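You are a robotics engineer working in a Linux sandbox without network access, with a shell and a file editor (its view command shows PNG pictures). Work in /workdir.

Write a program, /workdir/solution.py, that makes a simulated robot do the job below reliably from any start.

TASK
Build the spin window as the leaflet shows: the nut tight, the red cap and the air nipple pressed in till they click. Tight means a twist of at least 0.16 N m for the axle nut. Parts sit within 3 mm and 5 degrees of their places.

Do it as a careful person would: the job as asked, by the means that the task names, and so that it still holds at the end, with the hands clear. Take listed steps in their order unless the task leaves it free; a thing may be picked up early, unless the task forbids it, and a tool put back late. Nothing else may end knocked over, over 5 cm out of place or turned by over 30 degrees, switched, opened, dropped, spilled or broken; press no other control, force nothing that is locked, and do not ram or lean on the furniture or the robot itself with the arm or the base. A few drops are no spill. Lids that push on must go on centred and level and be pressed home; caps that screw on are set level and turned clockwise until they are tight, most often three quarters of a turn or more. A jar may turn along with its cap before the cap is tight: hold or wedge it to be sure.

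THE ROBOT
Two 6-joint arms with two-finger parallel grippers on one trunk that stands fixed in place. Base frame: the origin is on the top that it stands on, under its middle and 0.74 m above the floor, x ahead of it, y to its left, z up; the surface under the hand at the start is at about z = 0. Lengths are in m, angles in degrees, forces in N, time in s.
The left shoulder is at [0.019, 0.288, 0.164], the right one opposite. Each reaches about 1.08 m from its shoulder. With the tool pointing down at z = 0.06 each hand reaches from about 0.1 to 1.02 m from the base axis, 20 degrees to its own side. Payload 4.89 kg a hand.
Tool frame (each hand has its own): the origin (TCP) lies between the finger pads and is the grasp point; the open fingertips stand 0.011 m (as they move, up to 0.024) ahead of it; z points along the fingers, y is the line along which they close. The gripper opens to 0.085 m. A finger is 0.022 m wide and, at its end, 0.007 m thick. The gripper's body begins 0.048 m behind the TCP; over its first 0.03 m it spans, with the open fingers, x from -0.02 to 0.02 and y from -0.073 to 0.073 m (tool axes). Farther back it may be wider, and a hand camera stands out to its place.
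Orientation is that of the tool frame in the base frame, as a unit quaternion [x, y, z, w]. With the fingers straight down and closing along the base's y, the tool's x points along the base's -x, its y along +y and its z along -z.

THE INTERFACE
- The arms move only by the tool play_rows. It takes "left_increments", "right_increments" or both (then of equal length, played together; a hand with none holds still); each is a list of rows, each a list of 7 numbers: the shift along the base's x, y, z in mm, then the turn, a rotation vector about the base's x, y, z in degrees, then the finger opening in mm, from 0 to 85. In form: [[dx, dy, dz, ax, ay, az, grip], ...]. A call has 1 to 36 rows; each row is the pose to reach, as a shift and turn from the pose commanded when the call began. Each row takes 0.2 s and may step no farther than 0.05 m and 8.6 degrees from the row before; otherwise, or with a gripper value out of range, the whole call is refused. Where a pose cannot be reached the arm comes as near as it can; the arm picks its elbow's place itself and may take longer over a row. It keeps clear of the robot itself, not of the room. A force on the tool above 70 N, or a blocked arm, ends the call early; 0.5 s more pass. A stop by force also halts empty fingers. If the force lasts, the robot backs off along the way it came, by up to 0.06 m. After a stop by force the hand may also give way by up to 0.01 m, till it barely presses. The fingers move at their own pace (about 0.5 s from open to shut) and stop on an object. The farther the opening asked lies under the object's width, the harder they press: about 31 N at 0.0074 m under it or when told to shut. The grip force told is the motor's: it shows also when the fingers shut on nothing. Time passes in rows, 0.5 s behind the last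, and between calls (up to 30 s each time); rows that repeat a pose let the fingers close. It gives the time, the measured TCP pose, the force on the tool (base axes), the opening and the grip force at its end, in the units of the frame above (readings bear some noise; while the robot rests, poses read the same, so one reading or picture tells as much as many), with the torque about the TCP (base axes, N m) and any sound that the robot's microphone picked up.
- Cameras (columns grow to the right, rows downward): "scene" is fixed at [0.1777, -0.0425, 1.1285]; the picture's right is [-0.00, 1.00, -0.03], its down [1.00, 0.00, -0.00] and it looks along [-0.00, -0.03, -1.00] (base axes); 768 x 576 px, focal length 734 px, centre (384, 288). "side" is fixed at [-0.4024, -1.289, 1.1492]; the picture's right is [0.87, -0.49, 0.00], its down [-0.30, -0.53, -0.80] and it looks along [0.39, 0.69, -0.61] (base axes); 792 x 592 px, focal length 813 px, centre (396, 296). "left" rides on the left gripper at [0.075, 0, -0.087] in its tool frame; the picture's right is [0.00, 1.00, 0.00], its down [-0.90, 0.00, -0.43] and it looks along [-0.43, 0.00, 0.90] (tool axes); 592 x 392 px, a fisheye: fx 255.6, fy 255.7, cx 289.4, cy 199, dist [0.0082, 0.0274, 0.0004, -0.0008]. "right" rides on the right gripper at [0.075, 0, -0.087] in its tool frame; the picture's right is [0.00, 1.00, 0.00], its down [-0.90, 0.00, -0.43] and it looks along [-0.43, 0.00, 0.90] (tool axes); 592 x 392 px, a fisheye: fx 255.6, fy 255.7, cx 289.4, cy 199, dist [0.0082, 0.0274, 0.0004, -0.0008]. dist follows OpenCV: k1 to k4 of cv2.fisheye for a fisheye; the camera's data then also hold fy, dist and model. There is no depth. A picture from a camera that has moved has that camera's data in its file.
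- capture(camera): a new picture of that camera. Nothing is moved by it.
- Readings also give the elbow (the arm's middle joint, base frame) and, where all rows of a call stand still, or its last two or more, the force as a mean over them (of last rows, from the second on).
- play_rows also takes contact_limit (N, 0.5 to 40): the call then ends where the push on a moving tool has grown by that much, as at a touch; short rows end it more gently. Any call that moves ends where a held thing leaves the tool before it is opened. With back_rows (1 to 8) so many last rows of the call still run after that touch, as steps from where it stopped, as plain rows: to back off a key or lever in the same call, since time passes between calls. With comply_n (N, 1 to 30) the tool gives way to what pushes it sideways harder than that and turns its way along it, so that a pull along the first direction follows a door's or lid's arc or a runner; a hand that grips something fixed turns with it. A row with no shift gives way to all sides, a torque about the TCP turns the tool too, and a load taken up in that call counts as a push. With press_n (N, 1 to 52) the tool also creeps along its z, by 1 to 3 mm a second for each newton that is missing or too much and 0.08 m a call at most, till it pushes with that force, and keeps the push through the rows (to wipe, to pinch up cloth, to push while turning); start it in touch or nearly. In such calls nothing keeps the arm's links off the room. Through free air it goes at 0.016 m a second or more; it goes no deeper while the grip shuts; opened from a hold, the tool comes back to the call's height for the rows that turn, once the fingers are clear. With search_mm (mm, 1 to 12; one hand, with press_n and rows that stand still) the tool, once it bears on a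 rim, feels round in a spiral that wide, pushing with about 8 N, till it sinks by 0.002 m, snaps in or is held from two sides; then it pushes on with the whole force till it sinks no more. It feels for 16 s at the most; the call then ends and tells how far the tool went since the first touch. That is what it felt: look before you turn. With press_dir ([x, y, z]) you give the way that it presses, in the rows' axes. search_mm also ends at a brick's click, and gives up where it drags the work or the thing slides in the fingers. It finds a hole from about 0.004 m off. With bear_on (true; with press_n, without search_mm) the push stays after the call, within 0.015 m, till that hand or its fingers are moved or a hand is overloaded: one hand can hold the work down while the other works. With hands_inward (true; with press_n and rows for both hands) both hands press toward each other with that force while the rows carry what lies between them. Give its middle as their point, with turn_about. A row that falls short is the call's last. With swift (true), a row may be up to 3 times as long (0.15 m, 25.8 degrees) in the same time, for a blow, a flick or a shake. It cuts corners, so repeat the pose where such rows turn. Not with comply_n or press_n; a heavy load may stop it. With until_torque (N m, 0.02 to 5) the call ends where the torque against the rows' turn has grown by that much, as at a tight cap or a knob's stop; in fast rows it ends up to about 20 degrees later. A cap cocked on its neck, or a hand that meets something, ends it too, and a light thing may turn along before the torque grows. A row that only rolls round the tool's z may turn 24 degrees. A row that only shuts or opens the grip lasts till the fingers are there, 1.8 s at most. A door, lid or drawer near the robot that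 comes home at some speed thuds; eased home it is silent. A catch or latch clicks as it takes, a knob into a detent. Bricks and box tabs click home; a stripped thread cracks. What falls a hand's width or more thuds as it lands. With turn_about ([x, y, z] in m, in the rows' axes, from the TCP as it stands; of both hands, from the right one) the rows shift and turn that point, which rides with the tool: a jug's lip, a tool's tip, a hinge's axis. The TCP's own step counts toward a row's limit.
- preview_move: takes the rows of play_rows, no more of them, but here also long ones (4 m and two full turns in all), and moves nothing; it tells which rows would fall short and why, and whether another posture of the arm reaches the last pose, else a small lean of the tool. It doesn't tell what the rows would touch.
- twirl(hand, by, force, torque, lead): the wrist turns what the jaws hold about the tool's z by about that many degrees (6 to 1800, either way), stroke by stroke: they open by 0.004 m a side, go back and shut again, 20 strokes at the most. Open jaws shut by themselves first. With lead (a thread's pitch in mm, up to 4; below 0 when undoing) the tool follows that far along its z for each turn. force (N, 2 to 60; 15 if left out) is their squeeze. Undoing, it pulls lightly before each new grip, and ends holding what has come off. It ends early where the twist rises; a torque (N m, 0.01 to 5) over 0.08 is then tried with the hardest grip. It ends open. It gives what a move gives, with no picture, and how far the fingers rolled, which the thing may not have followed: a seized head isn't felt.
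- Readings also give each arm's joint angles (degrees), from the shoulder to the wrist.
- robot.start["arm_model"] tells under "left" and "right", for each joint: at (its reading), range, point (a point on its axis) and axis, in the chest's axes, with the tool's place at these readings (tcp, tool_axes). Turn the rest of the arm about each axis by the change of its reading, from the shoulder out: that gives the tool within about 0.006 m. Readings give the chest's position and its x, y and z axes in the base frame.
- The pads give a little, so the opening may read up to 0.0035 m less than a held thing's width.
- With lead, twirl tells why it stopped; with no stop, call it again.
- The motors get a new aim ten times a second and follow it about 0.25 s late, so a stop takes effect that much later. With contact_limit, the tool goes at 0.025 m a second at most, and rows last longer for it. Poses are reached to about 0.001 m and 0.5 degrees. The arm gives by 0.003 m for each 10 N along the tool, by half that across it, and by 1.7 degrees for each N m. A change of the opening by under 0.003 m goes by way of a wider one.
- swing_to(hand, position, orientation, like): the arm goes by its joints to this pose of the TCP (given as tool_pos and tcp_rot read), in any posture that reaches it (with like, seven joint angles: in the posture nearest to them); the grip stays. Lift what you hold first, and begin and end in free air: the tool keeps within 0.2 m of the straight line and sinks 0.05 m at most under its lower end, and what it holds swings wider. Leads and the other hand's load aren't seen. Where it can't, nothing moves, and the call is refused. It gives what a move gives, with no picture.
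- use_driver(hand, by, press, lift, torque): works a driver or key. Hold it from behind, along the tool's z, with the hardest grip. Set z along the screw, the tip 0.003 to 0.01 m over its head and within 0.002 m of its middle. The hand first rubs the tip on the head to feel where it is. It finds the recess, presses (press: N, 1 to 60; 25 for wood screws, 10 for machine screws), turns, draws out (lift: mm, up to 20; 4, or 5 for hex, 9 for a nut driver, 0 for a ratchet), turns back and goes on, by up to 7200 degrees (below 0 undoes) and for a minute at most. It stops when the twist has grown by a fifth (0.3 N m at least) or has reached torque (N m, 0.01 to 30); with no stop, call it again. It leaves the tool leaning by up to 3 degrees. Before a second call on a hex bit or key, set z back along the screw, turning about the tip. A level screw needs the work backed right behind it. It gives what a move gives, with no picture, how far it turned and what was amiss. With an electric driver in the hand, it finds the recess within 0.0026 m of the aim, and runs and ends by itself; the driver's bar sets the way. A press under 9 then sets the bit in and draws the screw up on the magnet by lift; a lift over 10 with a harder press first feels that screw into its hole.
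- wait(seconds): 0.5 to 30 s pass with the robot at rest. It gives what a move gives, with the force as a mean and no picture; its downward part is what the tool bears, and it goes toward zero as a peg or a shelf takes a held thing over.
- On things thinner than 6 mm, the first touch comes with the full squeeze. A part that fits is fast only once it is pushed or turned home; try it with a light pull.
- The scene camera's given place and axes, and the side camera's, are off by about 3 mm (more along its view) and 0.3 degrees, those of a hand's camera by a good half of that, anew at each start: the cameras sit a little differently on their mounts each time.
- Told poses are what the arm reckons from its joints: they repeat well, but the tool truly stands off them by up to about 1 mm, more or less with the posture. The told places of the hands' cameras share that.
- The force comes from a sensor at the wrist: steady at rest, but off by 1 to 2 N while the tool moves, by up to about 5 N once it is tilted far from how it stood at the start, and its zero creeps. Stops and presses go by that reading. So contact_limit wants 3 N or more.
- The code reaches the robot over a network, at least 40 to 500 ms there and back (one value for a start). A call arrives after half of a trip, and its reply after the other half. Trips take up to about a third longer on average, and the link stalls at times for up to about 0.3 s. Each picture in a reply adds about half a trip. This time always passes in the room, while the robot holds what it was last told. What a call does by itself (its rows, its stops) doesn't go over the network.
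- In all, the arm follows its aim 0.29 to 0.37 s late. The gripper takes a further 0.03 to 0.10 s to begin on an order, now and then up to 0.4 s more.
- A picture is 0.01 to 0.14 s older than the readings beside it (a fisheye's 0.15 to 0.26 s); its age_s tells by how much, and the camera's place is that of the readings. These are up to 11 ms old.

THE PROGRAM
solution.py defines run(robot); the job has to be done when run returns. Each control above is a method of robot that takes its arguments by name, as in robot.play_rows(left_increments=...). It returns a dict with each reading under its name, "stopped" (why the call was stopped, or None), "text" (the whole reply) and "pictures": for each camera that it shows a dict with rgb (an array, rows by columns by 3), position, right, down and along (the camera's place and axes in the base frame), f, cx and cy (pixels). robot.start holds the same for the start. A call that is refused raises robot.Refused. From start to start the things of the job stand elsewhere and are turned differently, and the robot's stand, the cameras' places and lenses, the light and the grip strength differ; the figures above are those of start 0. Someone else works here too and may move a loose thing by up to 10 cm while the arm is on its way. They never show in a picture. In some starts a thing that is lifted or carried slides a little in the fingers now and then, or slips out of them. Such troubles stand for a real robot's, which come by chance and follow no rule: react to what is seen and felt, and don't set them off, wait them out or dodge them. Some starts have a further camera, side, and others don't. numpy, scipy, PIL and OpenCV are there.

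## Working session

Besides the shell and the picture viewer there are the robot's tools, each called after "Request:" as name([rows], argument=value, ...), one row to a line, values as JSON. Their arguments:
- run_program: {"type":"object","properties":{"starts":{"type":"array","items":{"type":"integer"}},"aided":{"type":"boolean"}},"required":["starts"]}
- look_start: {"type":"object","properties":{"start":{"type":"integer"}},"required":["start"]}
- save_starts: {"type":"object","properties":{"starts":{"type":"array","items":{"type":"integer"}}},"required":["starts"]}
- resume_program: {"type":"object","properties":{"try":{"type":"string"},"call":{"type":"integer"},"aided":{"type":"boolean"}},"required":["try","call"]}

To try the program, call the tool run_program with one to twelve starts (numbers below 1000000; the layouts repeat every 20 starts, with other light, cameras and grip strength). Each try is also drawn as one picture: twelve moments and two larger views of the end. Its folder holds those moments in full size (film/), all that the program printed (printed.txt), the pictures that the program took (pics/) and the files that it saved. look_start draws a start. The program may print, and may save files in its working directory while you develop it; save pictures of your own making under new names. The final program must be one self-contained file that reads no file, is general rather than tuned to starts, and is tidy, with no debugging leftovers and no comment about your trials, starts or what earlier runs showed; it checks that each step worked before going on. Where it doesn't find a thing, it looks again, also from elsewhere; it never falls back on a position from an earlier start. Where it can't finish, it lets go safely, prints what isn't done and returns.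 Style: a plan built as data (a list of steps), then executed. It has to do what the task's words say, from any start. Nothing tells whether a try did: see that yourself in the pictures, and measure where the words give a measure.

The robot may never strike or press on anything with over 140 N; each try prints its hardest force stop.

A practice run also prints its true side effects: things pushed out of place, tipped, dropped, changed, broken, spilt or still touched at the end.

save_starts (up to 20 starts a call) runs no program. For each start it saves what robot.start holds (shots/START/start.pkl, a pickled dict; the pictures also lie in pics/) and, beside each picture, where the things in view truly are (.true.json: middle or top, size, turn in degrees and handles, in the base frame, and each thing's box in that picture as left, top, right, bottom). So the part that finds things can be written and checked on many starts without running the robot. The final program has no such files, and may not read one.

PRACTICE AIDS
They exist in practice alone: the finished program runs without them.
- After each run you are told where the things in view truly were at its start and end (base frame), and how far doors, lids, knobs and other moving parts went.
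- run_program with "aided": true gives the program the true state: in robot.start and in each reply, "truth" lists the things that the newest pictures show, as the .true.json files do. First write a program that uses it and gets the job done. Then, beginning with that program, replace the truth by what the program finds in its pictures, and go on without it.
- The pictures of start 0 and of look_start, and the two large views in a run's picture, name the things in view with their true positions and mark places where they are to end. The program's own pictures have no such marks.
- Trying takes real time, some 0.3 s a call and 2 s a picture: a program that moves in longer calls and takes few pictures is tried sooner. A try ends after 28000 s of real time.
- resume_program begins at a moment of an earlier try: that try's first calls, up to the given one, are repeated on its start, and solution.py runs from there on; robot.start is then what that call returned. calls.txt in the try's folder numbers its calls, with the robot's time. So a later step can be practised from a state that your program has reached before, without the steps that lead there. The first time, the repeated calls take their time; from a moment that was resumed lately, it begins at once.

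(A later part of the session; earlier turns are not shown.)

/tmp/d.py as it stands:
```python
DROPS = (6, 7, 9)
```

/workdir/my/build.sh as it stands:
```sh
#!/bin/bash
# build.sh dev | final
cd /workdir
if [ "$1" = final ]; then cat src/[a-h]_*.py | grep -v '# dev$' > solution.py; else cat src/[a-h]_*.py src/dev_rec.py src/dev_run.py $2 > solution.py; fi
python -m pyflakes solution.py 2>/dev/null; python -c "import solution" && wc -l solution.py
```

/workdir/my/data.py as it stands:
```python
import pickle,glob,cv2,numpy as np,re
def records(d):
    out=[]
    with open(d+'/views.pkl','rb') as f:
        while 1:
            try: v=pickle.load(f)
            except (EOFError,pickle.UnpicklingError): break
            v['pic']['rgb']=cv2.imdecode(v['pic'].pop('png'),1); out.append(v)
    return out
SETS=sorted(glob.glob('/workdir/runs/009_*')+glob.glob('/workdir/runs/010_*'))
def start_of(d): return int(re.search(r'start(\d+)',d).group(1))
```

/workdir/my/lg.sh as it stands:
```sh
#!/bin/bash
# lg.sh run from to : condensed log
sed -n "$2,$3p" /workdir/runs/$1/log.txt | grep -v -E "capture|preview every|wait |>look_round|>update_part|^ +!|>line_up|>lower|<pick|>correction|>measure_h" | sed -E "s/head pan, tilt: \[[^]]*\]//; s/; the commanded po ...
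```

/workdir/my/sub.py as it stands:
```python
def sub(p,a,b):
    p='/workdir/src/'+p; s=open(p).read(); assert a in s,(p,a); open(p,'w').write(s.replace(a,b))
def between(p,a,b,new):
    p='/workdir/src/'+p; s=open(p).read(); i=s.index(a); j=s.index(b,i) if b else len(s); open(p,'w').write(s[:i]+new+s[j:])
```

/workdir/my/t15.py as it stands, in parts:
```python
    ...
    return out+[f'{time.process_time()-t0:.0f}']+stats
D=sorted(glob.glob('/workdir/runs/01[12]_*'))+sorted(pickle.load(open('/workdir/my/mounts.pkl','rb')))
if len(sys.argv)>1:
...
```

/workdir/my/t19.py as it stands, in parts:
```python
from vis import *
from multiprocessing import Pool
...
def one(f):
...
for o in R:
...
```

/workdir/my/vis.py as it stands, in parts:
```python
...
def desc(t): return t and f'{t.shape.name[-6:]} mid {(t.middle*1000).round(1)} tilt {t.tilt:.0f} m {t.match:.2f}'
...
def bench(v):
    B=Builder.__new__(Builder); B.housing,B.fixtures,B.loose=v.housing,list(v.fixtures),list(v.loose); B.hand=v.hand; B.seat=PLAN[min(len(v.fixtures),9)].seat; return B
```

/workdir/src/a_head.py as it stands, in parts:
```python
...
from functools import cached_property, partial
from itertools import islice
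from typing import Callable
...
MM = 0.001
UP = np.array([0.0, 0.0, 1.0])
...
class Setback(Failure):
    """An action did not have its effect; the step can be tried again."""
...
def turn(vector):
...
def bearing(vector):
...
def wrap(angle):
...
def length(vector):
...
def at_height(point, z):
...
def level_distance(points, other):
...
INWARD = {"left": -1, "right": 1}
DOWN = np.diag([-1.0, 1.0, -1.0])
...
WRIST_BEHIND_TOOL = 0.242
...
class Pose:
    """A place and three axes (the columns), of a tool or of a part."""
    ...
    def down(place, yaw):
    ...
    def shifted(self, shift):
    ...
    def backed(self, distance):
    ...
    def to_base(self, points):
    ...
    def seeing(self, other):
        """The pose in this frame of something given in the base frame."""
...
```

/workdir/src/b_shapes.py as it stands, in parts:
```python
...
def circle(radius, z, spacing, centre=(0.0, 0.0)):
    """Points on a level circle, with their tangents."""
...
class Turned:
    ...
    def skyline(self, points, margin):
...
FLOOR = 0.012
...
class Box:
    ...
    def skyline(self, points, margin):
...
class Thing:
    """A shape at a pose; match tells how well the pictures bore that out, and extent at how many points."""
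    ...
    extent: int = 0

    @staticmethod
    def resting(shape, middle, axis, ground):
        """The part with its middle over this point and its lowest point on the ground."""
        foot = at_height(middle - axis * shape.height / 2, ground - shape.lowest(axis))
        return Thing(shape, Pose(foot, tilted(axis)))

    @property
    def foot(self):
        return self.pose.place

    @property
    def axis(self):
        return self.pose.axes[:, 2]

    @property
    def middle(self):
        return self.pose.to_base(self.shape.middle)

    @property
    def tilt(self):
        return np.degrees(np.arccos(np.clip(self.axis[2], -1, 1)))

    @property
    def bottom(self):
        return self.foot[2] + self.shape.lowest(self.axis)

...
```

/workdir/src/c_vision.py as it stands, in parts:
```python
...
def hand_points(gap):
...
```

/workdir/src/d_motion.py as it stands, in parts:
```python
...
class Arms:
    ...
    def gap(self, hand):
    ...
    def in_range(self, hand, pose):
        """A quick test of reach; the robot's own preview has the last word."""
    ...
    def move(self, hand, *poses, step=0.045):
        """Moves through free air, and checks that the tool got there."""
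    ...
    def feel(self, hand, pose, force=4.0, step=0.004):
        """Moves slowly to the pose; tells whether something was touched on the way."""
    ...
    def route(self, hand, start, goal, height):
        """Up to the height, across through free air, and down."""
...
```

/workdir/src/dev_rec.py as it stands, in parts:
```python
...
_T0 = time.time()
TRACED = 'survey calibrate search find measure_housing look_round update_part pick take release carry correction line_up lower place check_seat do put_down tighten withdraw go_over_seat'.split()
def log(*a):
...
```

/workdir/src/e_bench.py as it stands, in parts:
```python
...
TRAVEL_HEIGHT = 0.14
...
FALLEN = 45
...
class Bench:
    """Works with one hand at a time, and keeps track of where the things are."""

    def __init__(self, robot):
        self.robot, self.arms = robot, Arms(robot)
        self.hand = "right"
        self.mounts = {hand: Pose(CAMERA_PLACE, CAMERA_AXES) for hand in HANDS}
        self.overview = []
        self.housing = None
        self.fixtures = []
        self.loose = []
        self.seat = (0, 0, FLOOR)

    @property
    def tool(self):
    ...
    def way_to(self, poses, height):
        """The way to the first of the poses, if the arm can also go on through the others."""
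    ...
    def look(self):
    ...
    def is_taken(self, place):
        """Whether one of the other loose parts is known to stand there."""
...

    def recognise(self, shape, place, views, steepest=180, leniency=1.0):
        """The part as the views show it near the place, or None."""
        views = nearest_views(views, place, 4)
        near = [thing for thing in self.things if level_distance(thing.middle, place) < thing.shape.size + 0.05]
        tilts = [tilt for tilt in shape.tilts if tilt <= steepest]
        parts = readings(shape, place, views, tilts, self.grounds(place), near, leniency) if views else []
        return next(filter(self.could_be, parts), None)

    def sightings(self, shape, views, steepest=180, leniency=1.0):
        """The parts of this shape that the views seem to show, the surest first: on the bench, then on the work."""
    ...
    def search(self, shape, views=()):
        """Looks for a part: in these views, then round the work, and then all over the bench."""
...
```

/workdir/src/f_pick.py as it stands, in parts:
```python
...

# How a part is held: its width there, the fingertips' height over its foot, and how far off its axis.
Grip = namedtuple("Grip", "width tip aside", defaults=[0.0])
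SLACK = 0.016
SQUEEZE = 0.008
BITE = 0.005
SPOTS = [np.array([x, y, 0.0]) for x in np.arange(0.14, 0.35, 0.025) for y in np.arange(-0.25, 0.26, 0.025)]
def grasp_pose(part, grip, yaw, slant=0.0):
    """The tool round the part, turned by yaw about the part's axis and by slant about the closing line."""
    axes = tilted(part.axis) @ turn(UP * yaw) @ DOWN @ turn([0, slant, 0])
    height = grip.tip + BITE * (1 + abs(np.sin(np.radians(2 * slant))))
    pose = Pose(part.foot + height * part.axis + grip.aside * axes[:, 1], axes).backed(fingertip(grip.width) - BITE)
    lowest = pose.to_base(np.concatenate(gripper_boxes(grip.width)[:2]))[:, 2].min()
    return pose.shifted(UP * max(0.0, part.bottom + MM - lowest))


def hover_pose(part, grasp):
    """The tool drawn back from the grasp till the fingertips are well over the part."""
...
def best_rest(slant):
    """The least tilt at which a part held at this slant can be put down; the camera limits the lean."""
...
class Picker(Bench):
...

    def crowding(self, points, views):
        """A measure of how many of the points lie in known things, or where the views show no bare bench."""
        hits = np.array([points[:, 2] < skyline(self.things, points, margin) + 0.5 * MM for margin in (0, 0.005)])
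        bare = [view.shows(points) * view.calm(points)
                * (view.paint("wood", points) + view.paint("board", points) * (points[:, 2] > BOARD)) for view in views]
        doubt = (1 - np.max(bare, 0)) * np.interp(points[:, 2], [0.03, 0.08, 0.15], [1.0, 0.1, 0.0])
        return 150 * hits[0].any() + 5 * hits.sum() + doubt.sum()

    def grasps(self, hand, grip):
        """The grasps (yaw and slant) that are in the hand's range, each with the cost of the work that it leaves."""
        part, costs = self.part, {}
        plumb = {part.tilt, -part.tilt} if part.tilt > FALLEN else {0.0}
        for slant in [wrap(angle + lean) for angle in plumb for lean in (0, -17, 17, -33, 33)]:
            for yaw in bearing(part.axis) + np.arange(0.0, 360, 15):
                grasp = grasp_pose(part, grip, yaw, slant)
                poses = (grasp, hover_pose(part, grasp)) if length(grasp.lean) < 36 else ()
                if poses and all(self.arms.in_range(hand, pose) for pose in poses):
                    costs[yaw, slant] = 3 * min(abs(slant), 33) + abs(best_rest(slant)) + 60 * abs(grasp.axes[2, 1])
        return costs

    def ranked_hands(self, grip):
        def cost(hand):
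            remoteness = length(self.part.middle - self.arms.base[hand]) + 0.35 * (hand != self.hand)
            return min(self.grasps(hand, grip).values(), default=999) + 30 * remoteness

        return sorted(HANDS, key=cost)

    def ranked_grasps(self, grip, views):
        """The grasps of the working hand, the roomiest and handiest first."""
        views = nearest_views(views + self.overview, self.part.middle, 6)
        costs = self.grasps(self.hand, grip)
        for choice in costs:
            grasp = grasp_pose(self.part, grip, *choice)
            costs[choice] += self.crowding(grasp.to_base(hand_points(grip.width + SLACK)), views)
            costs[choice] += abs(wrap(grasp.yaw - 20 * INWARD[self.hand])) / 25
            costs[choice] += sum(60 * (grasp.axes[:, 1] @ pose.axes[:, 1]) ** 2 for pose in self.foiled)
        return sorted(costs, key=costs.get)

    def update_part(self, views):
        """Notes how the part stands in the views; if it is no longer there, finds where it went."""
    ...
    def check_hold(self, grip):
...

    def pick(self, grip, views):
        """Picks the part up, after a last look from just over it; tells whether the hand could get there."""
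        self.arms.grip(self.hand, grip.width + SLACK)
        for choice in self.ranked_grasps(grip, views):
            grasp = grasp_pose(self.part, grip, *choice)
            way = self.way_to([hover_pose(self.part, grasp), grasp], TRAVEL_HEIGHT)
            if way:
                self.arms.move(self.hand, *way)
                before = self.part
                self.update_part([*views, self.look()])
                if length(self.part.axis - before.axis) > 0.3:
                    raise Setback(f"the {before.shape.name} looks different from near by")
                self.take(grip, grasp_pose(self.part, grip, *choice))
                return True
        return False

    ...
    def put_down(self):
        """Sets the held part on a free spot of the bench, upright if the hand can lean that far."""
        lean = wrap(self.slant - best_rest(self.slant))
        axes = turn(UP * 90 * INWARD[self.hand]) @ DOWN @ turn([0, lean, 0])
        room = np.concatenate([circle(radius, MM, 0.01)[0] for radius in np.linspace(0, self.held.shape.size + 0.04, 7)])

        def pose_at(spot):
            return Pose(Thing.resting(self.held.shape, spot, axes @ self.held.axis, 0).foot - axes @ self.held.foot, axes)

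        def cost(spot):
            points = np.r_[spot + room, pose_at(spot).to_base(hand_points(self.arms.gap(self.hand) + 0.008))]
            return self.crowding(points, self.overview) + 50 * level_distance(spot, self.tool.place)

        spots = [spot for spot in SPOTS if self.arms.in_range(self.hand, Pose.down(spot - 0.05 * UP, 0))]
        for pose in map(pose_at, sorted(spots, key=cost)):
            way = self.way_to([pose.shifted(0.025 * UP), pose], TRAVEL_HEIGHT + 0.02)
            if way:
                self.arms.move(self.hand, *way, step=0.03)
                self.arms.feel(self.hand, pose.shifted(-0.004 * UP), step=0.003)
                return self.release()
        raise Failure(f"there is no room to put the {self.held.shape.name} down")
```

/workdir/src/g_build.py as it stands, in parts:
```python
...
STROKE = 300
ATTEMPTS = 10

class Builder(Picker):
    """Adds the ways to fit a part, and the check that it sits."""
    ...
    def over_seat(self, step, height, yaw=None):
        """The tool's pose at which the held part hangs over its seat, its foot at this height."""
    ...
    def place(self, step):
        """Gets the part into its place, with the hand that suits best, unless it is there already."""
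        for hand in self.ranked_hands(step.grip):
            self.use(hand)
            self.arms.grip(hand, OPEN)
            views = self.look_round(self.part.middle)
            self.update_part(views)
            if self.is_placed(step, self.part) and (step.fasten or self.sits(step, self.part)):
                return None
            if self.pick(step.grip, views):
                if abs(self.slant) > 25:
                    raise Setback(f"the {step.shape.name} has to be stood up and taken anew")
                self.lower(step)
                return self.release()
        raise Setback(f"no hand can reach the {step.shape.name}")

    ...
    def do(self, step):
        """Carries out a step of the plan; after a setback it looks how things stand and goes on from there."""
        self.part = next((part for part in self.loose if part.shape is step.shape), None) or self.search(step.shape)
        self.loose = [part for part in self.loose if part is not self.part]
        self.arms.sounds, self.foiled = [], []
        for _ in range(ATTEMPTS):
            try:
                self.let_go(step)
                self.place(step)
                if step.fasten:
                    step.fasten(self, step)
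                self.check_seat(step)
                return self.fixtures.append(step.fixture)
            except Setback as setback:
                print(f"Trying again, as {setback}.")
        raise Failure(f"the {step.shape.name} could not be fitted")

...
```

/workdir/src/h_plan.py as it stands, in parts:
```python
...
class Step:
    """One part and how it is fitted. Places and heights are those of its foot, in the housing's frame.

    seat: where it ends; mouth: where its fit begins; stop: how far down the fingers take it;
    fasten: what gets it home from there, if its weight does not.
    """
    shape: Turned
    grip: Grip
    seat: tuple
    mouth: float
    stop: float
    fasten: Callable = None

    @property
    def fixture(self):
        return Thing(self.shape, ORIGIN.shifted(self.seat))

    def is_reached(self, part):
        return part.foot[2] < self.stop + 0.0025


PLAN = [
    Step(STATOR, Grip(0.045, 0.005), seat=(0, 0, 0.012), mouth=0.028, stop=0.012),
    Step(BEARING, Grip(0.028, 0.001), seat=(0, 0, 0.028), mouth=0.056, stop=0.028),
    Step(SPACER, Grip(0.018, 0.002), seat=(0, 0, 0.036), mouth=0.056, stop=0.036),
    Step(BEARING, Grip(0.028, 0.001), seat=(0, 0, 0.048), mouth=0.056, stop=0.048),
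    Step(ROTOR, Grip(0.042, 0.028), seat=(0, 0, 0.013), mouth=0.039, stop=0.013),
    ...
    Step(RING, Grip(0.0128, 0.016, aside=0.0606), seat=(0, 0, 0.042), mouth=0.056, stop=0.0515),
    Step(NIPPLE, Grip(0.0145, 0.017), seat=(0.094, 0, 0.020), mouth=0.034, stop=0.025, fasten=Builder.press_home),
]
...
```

```bash
cd /workdir; my/lg.sh 013_start62 1208 1218 150 | tail -4; for s in 60 65; do echo == $s; n=$(grep -n "DROPPED air" runs/013_start$s/log.txt | cut -d: -f1); my/lg.sh 013_start$s $n 9999 250| grep -E "TRUE air|PRINT|contact_limit|>put_down|x\[0.0, 0.0, 0.0, 0.0, 0.0, 0.0, 6.5" | sed -E "s/Trying again, as the//; s/\{'contact_limit': 4.0\}//; s/\([a-z]* hand\)//" | cut -c1-160 | head -14; done
```

```text
 #680 t=1051.8 play r 6x[0.1, 0.3, -19.3, 0.1, 0.2, 0.4, 45.5] {'contact_limit': 4.0} -> [309.1, -199.3, 52.8] F [-0.1, -0.2, 0.7] g 45.2 0.0
 #681 t=1053.3 play r 2x[0.0, 0.0, 0.0, 0.0, 0.0, 0.0, 21.5] -> [309.2, -199.4, 52.9] F [0.4, -0.3, 1.0] g 29.9 23.9
 #682 t=1054.9 play r 4x[0.0, 0.0, 25.0, -0.0, -0.0, -0.0, 21.5] -> [310.0, -199.2, 78.0] F [-0.3, 0.7, 0.0] g 20.3 0.0
PRINT Trying again, as the axle nut is not in the fingers.
== 60
PRINT DROPPED air nipple foot [165.75 -52.87 109.04] tilt 0.3 m 0.00
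PRINT  air nipple is not in the fingers.
 TRUE air nipple [172.0, -80.0, 7.0] [-0.003, 0.018] tilt 90 yaw 171.0
PRINT  air nipple was found elsewhere.
 #809 t=1263.1 play l 9x[7.6, 13.3, -26.6, 0.2, -0.4, -0.4, 30.5]  -> [168.9, -86.8, 35.0] F [0.9, 0.6, 1.3] g 30.0 0.2 stopped in row 9 : touch
PRINT  fingers met something beside the air nipple.
PRINT  air nipple looks different from near by.
PRINT  air nipple looks different from near by.
PRINT  air nipple looks different from near by.
PRINT  air nipple looks different from near by.
 #904 t=1409.2 play l 9x[8.5, 14.7, -26.6, 0.0, 0.3, -0.1, 30.5]  -> [165.4, -88.0, 38.5] F [1.7, -0.5, -0.5] g 31.2 0.3 stopped in row 8 : touch
PRINT  fingers met something beside the air nipple.
 #925 t=1442.0 play l 9x[7.4, 14.2, -27.2, -0.3, 0.2, 0.2, 30.5]  -> [166.8, -86.8, 35.1] F [1.9, -1.0, 0.0] g 30.4 0.0 stopped in row 9 : touch
PRINT  fingers met something beside the air nipple.
== 65
PRINT DROPPED air nipple foot [342.65 -58.16 109.11] tilt 0.1 m 0.00
PRINT  air nipple is not in the fingers.
 TRUE air nipple [368.0, -70.0, 19.0] [0.009, 0.03] tilt 90 yaw -164.0
PRINT  air nipple was found elsewhere.
PRINT  air nipple looks different from near by.
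PRINT  air nipple looks different from near by.
 #699 t=1264.5 play r 8x[-7.9, 4.0, -22.7, -0.2, 0.2, 0.2, 30.5]  -> [375.4, -75.2, 41.6] F [0.3, 0.1, 1.0] g 30.7 0.0
 #700 t=1266.2 play r 2x[0.0, 0.0, 0.0, 0.0, 0.0, 0.0, 6.5] -> [375.3, -75.3, 41.9] F [0.2, 0.0, 2.0] g 14.4 29.1
PRINT  air nipple has to be stood up and taken anew.
 >put_down
 #704 t=1279.9 play r 11x[-0.1, -0.8, -28.6, -0.1, -0.1, 0.4, 6.5]  -> [342.2, 257.5, 34.9] F [0.9, 0.9, 1.1] g 13.9 28.6 stopped in row 10 : touch
 TRUE air nipple [340.0, 249.0, 9.0] [-0.005, 0.022] tilt 101 yaw -35.0
 #726 t=1319.2 play r 7x[-1.2, 7.4, -22.1, 0.1, 0.2, 0.0, 30.5]  -> [340.9, 235.7, 33.8] F [-0.9, 0.6, 0.2] g 30.4 0.8 stopped in row 7 : touch
PRINT  fingers met something beside the air nipple.
```

```bash
cd /workdir; grep -c could_be src/e_bench.py; for s in 65 68; do echo == $s; grep -E "TRUE glass|>do|DROPPED" runs/013_start$s/log.txt | sed -E 's/  +/ /g' | tail -n +10 | cut -c1-90 | tail -14; done
```

```text
2
== 65
 TRUE glass disc [265.0, -79.0, 82.0] [0.074, 0.09] tilt 1 yaw -39.0
 TRUE glass disc [264.0, -79.0, 66.0] [0.059, 0.074] tilt 0 yaw -39.0
 >do axle nut
PRINT DROPPED axle nut foot [206.25 -88.17 86.57] tilt 0.3 m 0.00
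 TRUE glass disc [260.0, -80.0, 71.0] [0.043, 0.099] tilt 16 yaw -40.0
 TRUE glass disc [265.0, -78.0, 66.0] [0.059, 0.074] tilt 0 yaw -36.0
 TRUE glass disc [264.0, -78.0, 66.0] [0.059, 0.074] tilt 0 yaw -36.0
 >do hub cap
PRINT DROPPED hub cap foot [ 244.29 -144.56 100.79] tilt 0.2 m 0.00
 >do guard ring
 >do air nipple
PRINT DROPPED air nipple foot [342.65 -58.16 109.11] tilt 0.1 m 0.00
== 68
 TRUE glass disc [235.0, -30.0, 82.0] [0.075, 0.09] tilt 0 yaw 124.0
 TRUE glass disc [235.0, -30.0, 66.0] [0.059, 0.074] tilt 0 yaw 124.0
 >do axle nut
PRINT DROPPED axle nut foot [294.65 -19.09 87.39] tilt 0.2 m 0.00
 TRUE glass disc [234.0, -30.0, 66.0] [0.059, 0.074] tilt 0 yaw 124.0
 >do hub cap
PRINT DROPPED hub cap foot [192.66 -59.46 87.66] tilt 0.2 m 0.00
 >do guard ring
 TRUE glass disc [235.0, -31.0, 66.0] [0.059, 0.074] tilt 0 yaw 124.0
 TRUE glass disc [234.0, -28.0, 71.0] [0.047, 0.094] tilt 14 yaw 123.0
 TRUE glass disc [233.0, -25.0, 77.0] [0.032, 0.122] tilt 36 yaw 122.0
 >do air nipple
PRINT DROPPED air nipple foot [279.4 -38.2 87.01] tilt 0.3 m 0.00
 TRUE glass disc [234.0, -26.0, 76.0] [0.035, 0.116] tilt 30 yaw 121.0
```

```bash
cd /workdir/my; cat > /tmp/e.py <<'E'
import sys; sys.path.insert(0,'/workdir/my')
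from sub import *
between('f_pick.py','# How a part is held','SLACK =','''# How a part is held: its width there, the fingertips' height over its foot, how far off its axis,
# and whether by its two ends rather than across.
Grip = namedtuple("Grip", "width tip aside by_ends", defaults=[0.0, False])
''')
sub('f_pick.py','DOWN @ turn([0, slant, 0])\n','DOWN @ turn([0, slant, 0]) @ turn(UP * 90 * grip.by_ends)\n')
between('f_pick.py','    @property\n    def slant','    def crowding','''    @property
    def lean(self):
        """How far the hand has to lean to stand the held part up, or to bring it a quarter turn nearer to that."""
        x, y, z = self.held.axis
        slant = np.degrees(np.arctan2(x, -z))
        return wrap(slant - best_rest(slant)) if abs(y) < 0.7 else 0.0

    def can_stand_up(self, lean):
        """Whether the held part gets upright with the hand leaning no more than this."""
        return abs(self.lean) <= lean and (turn([0, self.lean, 0]) @ self.held.axis)[2] < -0.9

''')
between('f_pick.py','    def grasps(','    def ranked_hands','''    def grasps(self, hand, grip):
        """The grasps (grip, yaw and slant) in the hand's range, each with the cost of the work that it leaves."""
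        part, costs = self.part, {}
        plumb = {part.tilt, -part.tilt} if part.tilt > FALLEN else {0.0}
        slants = [wrap(angle + lean) for angle in plumb for lean in (0, -17, 17, -33, 33)]
        holds = [(grip, slant, 3 * min(abs(slant), 33) + abs(best_rest(slant))) for slant in slants]
        if abs(part.tilt - 90) < 25:
            holds.append((Grip(part.shape.height, part.shape.height / 2 - BITE, by_ends=True), 90, 200))
        for (grip, slant, work), yaw in product(holds, bearing(part.axis) + np.arange(0.0, 360, 15)):
            grasp = grasp_pose(part, grip, yaw, slant)
            poses = (grasp, hover_pose(part, grasp)) if length(grasp.lean) < 36 else ()
            if poses and all(self.arms.in_range(hand, pose) for pose in poses):
                costs[grip, yaw, slant] = work + 60 * abs(grasp.axes[2, 1])
        return costs

''')
sub('f_pick.py','hand_points(grip.width + SLACK)), views)','hand_points(choice[0].width + SLACK)), views)')
between('f_pick.py','    def pick(','        way_out','''    def pick(self, usual_grip, views):
        """Picks the part up, after a last look from just over it; tells whether the hand could get there."""
        for grip, yaw, slant in self.ranked_grasps(usual_grip, views):
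            grasp = grasp_pose(self.part, grip, yaw, slant)
            way = self.way_to([hover_pose(self.part, grasp), grasp], TRAVEL_HEIGHT)
            if way:
                self.arms.grip(self.hand, grip.width + SLACK)
                self.arms.move(self.hand, *way)
                before = self.part
                self.update_part([*views, self.look()])
                if length(self.part.axis - before.axis) > 0.3:
                    raise Setback(f"the {before.shape.name} looks different from near by")
                self.take(grip, grasp_pose(self.part, grip, yaw, slant))
                return True
        return False

    def reach_round(self, grip, grasp):
        """Feels the fingers down round the part; if they land on something, once more with less room."""
        self.arms.move(self.hand, hover_pose(self.part, grasp).backed(-0.008))
        for slack in (SLACK, 0.004):
            self.arms.grip(self.hand, grip.width + slack)
            if not self.arms.feel(self.hand, grasp) or length(self.tool.place - grasp.place) < 2.5 * MM:
                return
            self.arms.move(self.hand, self.tool.backed(0.002))
        self.foiled = [*self.foiled, grasp]
        self.arms.move(self.hand, hover_pose(self.part, grasp), step=0.012)
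        raise Setback(f"the fingers met something beside the {self.part.shape.name}")

    def take(self, grip, grasp):
        self.reach_round(grip, grasp)
        self.arms.grip(self.hand, grip.width - SQUEEZE)
        self.held = Thing(self.part.shape, self.tool.seeing(self.part.pose))
        if not self.holds():
            self.mirages.append(self.part)
        self.check_hold(grip)
''')
sub('f_pick.py','''        lean = wrap(self.slant - best_rest(self.slant))
        axes = turn(UP * 90 * INWARD[self.hand]) @ DOWN @ turn([0, lean, 0])
        room = np.concatenate([circle(radius, MM, 0.01)[0] for radius in np.linspace(0, self.held.shape.size + 0.04, 7)])
''','''        shape, hand = self.held.shape, hand_points(self.arms.gap(self.hand) + 0.008)
        room = np.concatenate([circle(radius, MM, 0.01)[0] for radius in np.linspace(0, shape.size + 0.04, 7)])
''')
between('f_pick.py','        def pose_at(','            way = self.way_to([pose.shifted(0.025','''        def pose_at(spot, yaw):
            axes = turn(UP * yaw * INWARD[self.hand]) @ DOWN @ turn([0, self.lean, 0])
            return Pose(Thing.resting(shape, spot, axes @ self.held.axis, 0).foot - axes @ self.held.foot, axes)

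        def cost(pose):
            points = np.r_[at_height(pose.to_base(self.held.middle), 0) + room, pose.to_base(hand)]
            effort = 50 * level_distance(pose.place, self.tool.place) + abs(wrap(pose.yaw - self.tool.yaw)) / 25
            return self.crowding(points, self.overview) + effort

        spots = [spot for spot in SPOTS if self.arms.in_range(self.hand, Pose.down(spot - 0.05 * UP, 0))]
        poses = [pose_at(spot, yaw) for spot, yaw in product(spots, (90, 45, -80))]
        for pose in sorted((pose for pose in poses if pose.backed(WRIST_BEHIND_TOOL).place[0] < 0.4), key=cost):
''')
sub('f_pick.py','put the {self.held.shape.name} down','put the {shape.name} down')
sub('a_head.py','import islice','import islice, product')
sub('e_bench.py','''        self.seat = (0, 0, FLOOR)
''','''        self.seat = (0, 0, FLOOR)
        self.mirages = []
''')
sub('e_bench.py','''keeps track of where the things are."""
''','''keeps track of where the things are.

    fixtures: the parts fitted so far, and seat: where the next one goes, both in the housing's frame;
    loose: the parts that wait; mirages: where the next part seemed to be, but the fingers found nothing.
    """
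''')
between('e_bench.py','        twins = ','    def recognise','''        ruled_out = any(thing.shape is part.shape and length(part.middle - thing.middle) < 0.006
                        for thing in self.built + self.mirages)
        return not (floats or buried or ruled_out or self.is_taken(part.middle))

''')
sub('g_build.py','if abs(self.slant) > 25:','if not self.can_stand_up(step.lean):')
sub('g_build.py','''        self.part = next((part for part in self.loose if part.shape is step.shape), None) or self.search(step.shape)
''','''        self.seat, self.mirages, self.foiled, self.arms.sounds = step.seat, [], [], []
        self.part = next((part for part in self.loose if part.shape is step.shape), None) or self.search(step.shape)
''')
sub('g_build.py','''        self.arms.sounds, self.foiled = [], []
''','')
sub('g_build.py','ATTEMPTS = 10','ATTEMPTS = 16')
sub('h_plan.py','''    fasten: what gets it home from there, if its weight does not.
''','''    fasten: what gets it home from there, if its weight does not; lean: how far the hand may lean at it.
''')
sub('h_plan.py','''    fasten: Callable = None
''','''    fasten: Callable = None
    lean: float = 25
''')
sub('h_plan.py','stop=0.025, fasten=Builder.press_home)','stop=0.025, fasten=Builder.press_home,\n         lean=70)')
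sub('dev_rec.py','search find','search')
E
python /tmp/e.py; cd ..; grep -n "slant" src/g_build.py; sed -n 1,25p my/t15.py; grep -c tilts src/b_shapes.py
```

```text
from vis import *
from multiprocessing import Pool
def f(d):
    out=[]
    if '/01' in d and '/010' not in d:
        V=rviews(d,lambda r:r['tag']=='survey' or 'calibrate' in r['tag'])
        O=[v for v in V if v.tag=='survey']; H=V[-1].housing
        for h in HANDS:
            vs=[v for v in V if 'calibrate' in v.tag and v.hand==h]; m=Pose(CAMERA_PLACE,CAMERA_AXES)
            for v in vs+[v for v in O if v.hand==h]: v.mount=m
            H=calibrated(H,vs) or H
    else:
        O=[v for v in cviews(d) if v.tag=='survey']; H=find_housing(O,[])
    B=Builder.__new__(Builder); B.housing=H; B.fixtures=[]; B.loose=[]
    T={(t['name'],tuple(t['centre'])):t for v in O for t in v.truth}; t0=time.process_time()
    rec=B.recognise; stats=[]
    def r2(shape,*a):
        p=rec(shape,*a)
        if p:
            e=min(length(t['centre']-p.middle) for t in T.values() if t['name']==shape.name); stats.append((shape.name,e<0.008,round(p.match,2),d[-2:],(p.middle*1000).round()))
        return p
    B.recognise=r2
    for shape in sorted([s.shape for s in PLAN],key=PLAINEST_FIRST.index):
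        p=B.find(shape,O,20)
        if p is None: out.append(f'{d[-2:]} MISSING {shape.name}'); continue
3
```

```bash
cd /workdir/my; sed -i 's/B.fixtures=\[\]; B.loose=\[\]/B.fixtures=[]; B.loose=[]; B.mirages=[]; B.seat=(0,0,FLOOR)/; s/p=B.find(shape,O,20)/p=next(B.sightings(shape,O,20),None)/' t15.py; sed -i 's/B.hand=v.hand; B.seat/B.hand=v.hand; B.mirages=[]; B.seat/' vis.py; (time timeout 570 python t15.py) 2>&1 | tail -22 | cut -c1-200
```

```text
16; 16; 17; 19; 17; 20; 16; 20; 19; 20; 18; 18; 19; 20; 26 stator mid [365.  426.3  15. ] tilt 0 m 0.50 err 9 true tilt 0; 16; 19; 17; 15; 16; 13; 16; 18; 16; 15; 32 stator mid [297.7 434.2  15. ] til
motor stator true min [np.float64(0.42), np.float64(0.46), np.float64(0.49)] false [(np.float64(0.5), '26', array([365., 426.,  15.])), (np.float64(0.46), '32', array([298., 434.,  15.]))]
ball bearing true min [np.float64(0.72), np.float64(0.72), np.float64(0.72)] false []
bearing spacer true min [np.float64(0.66), np.float64(0.7), np.float64(0.71)] false []
rotor true min [np.float64(0.68), np.float64(0.7), np.float64(0.7)] false []
glass disc true min [np.float64(0.7), np.float64(0.7), np.float64(0.71)] false []
axle nut true min [np.float64(0.63), np.float64(0.64), np.float64(0.65)] false []
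hub cap true min [np.float64(0.82), np.float64(0.82), np.float64(0.83)] false []
guard ring true min [np.float64(0.78), np.float64(0.79), np.float64(0.81)] false []
air nipple true min [np.float64(0.31), np.float64(0.36), np.float64(0.39)] false []

real	4m19.107s
user	7m57.739s
sys	0m1.077s
```

```bash
cd /workdir; cat > src/dev_drop.py <<'E'

# ---- dev: lets go of parts on purpose, to practise the recovery
_carry0 = Builder.carry; _dropped = set()
def _carry(self, step):
    k = next(i for i, s in enumerate(PLAN) if s is step)
    seed = int(self.robot.start['pictures']['left']['f'] * 1000)
    if k in np.random.default_rng([seed, 5]).choice(DROPS, COUNT, replace=False) and k not in _dropped:
        _dropped.add(k); rng = np.random.default_rng([k, seed])
        clear = skyline(self.work, self.housing.foot[None], 0.1)[0] + 0.014
        goal = self.over_seat(step, clear, 45 * INWARD[self.hand])
        way = self.arms.route(self.hand, self.tool, goal, goal.place[2])[:rng.choice([2, 4, 5, 6, 7, 7, 8, 8, 9])]
        self.arms.move(self.hand, *way, step=0.03)
        o = self.arms.opening[self.hand]; self.arms.grip(self.hand, o + 0.014); self.arms.grip(self.hand, o)
        log('PRINT DROPPED', desc(self.carried)); self.check_hold(step.grip)
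    return _carry0(self, step)
Builder.carry = _carry
def print(*a):
    log('PRINT', *a)
    if not a[0].startswith('Trying'): builtins.print(*a)
E
echo "DROPS = tuple(range(10)); COUNT = 4" > /tmp/d.py; my/build.sh dev "src/dev_drop.py /tmp/d.py"
```

```text
1633 solution.py
```

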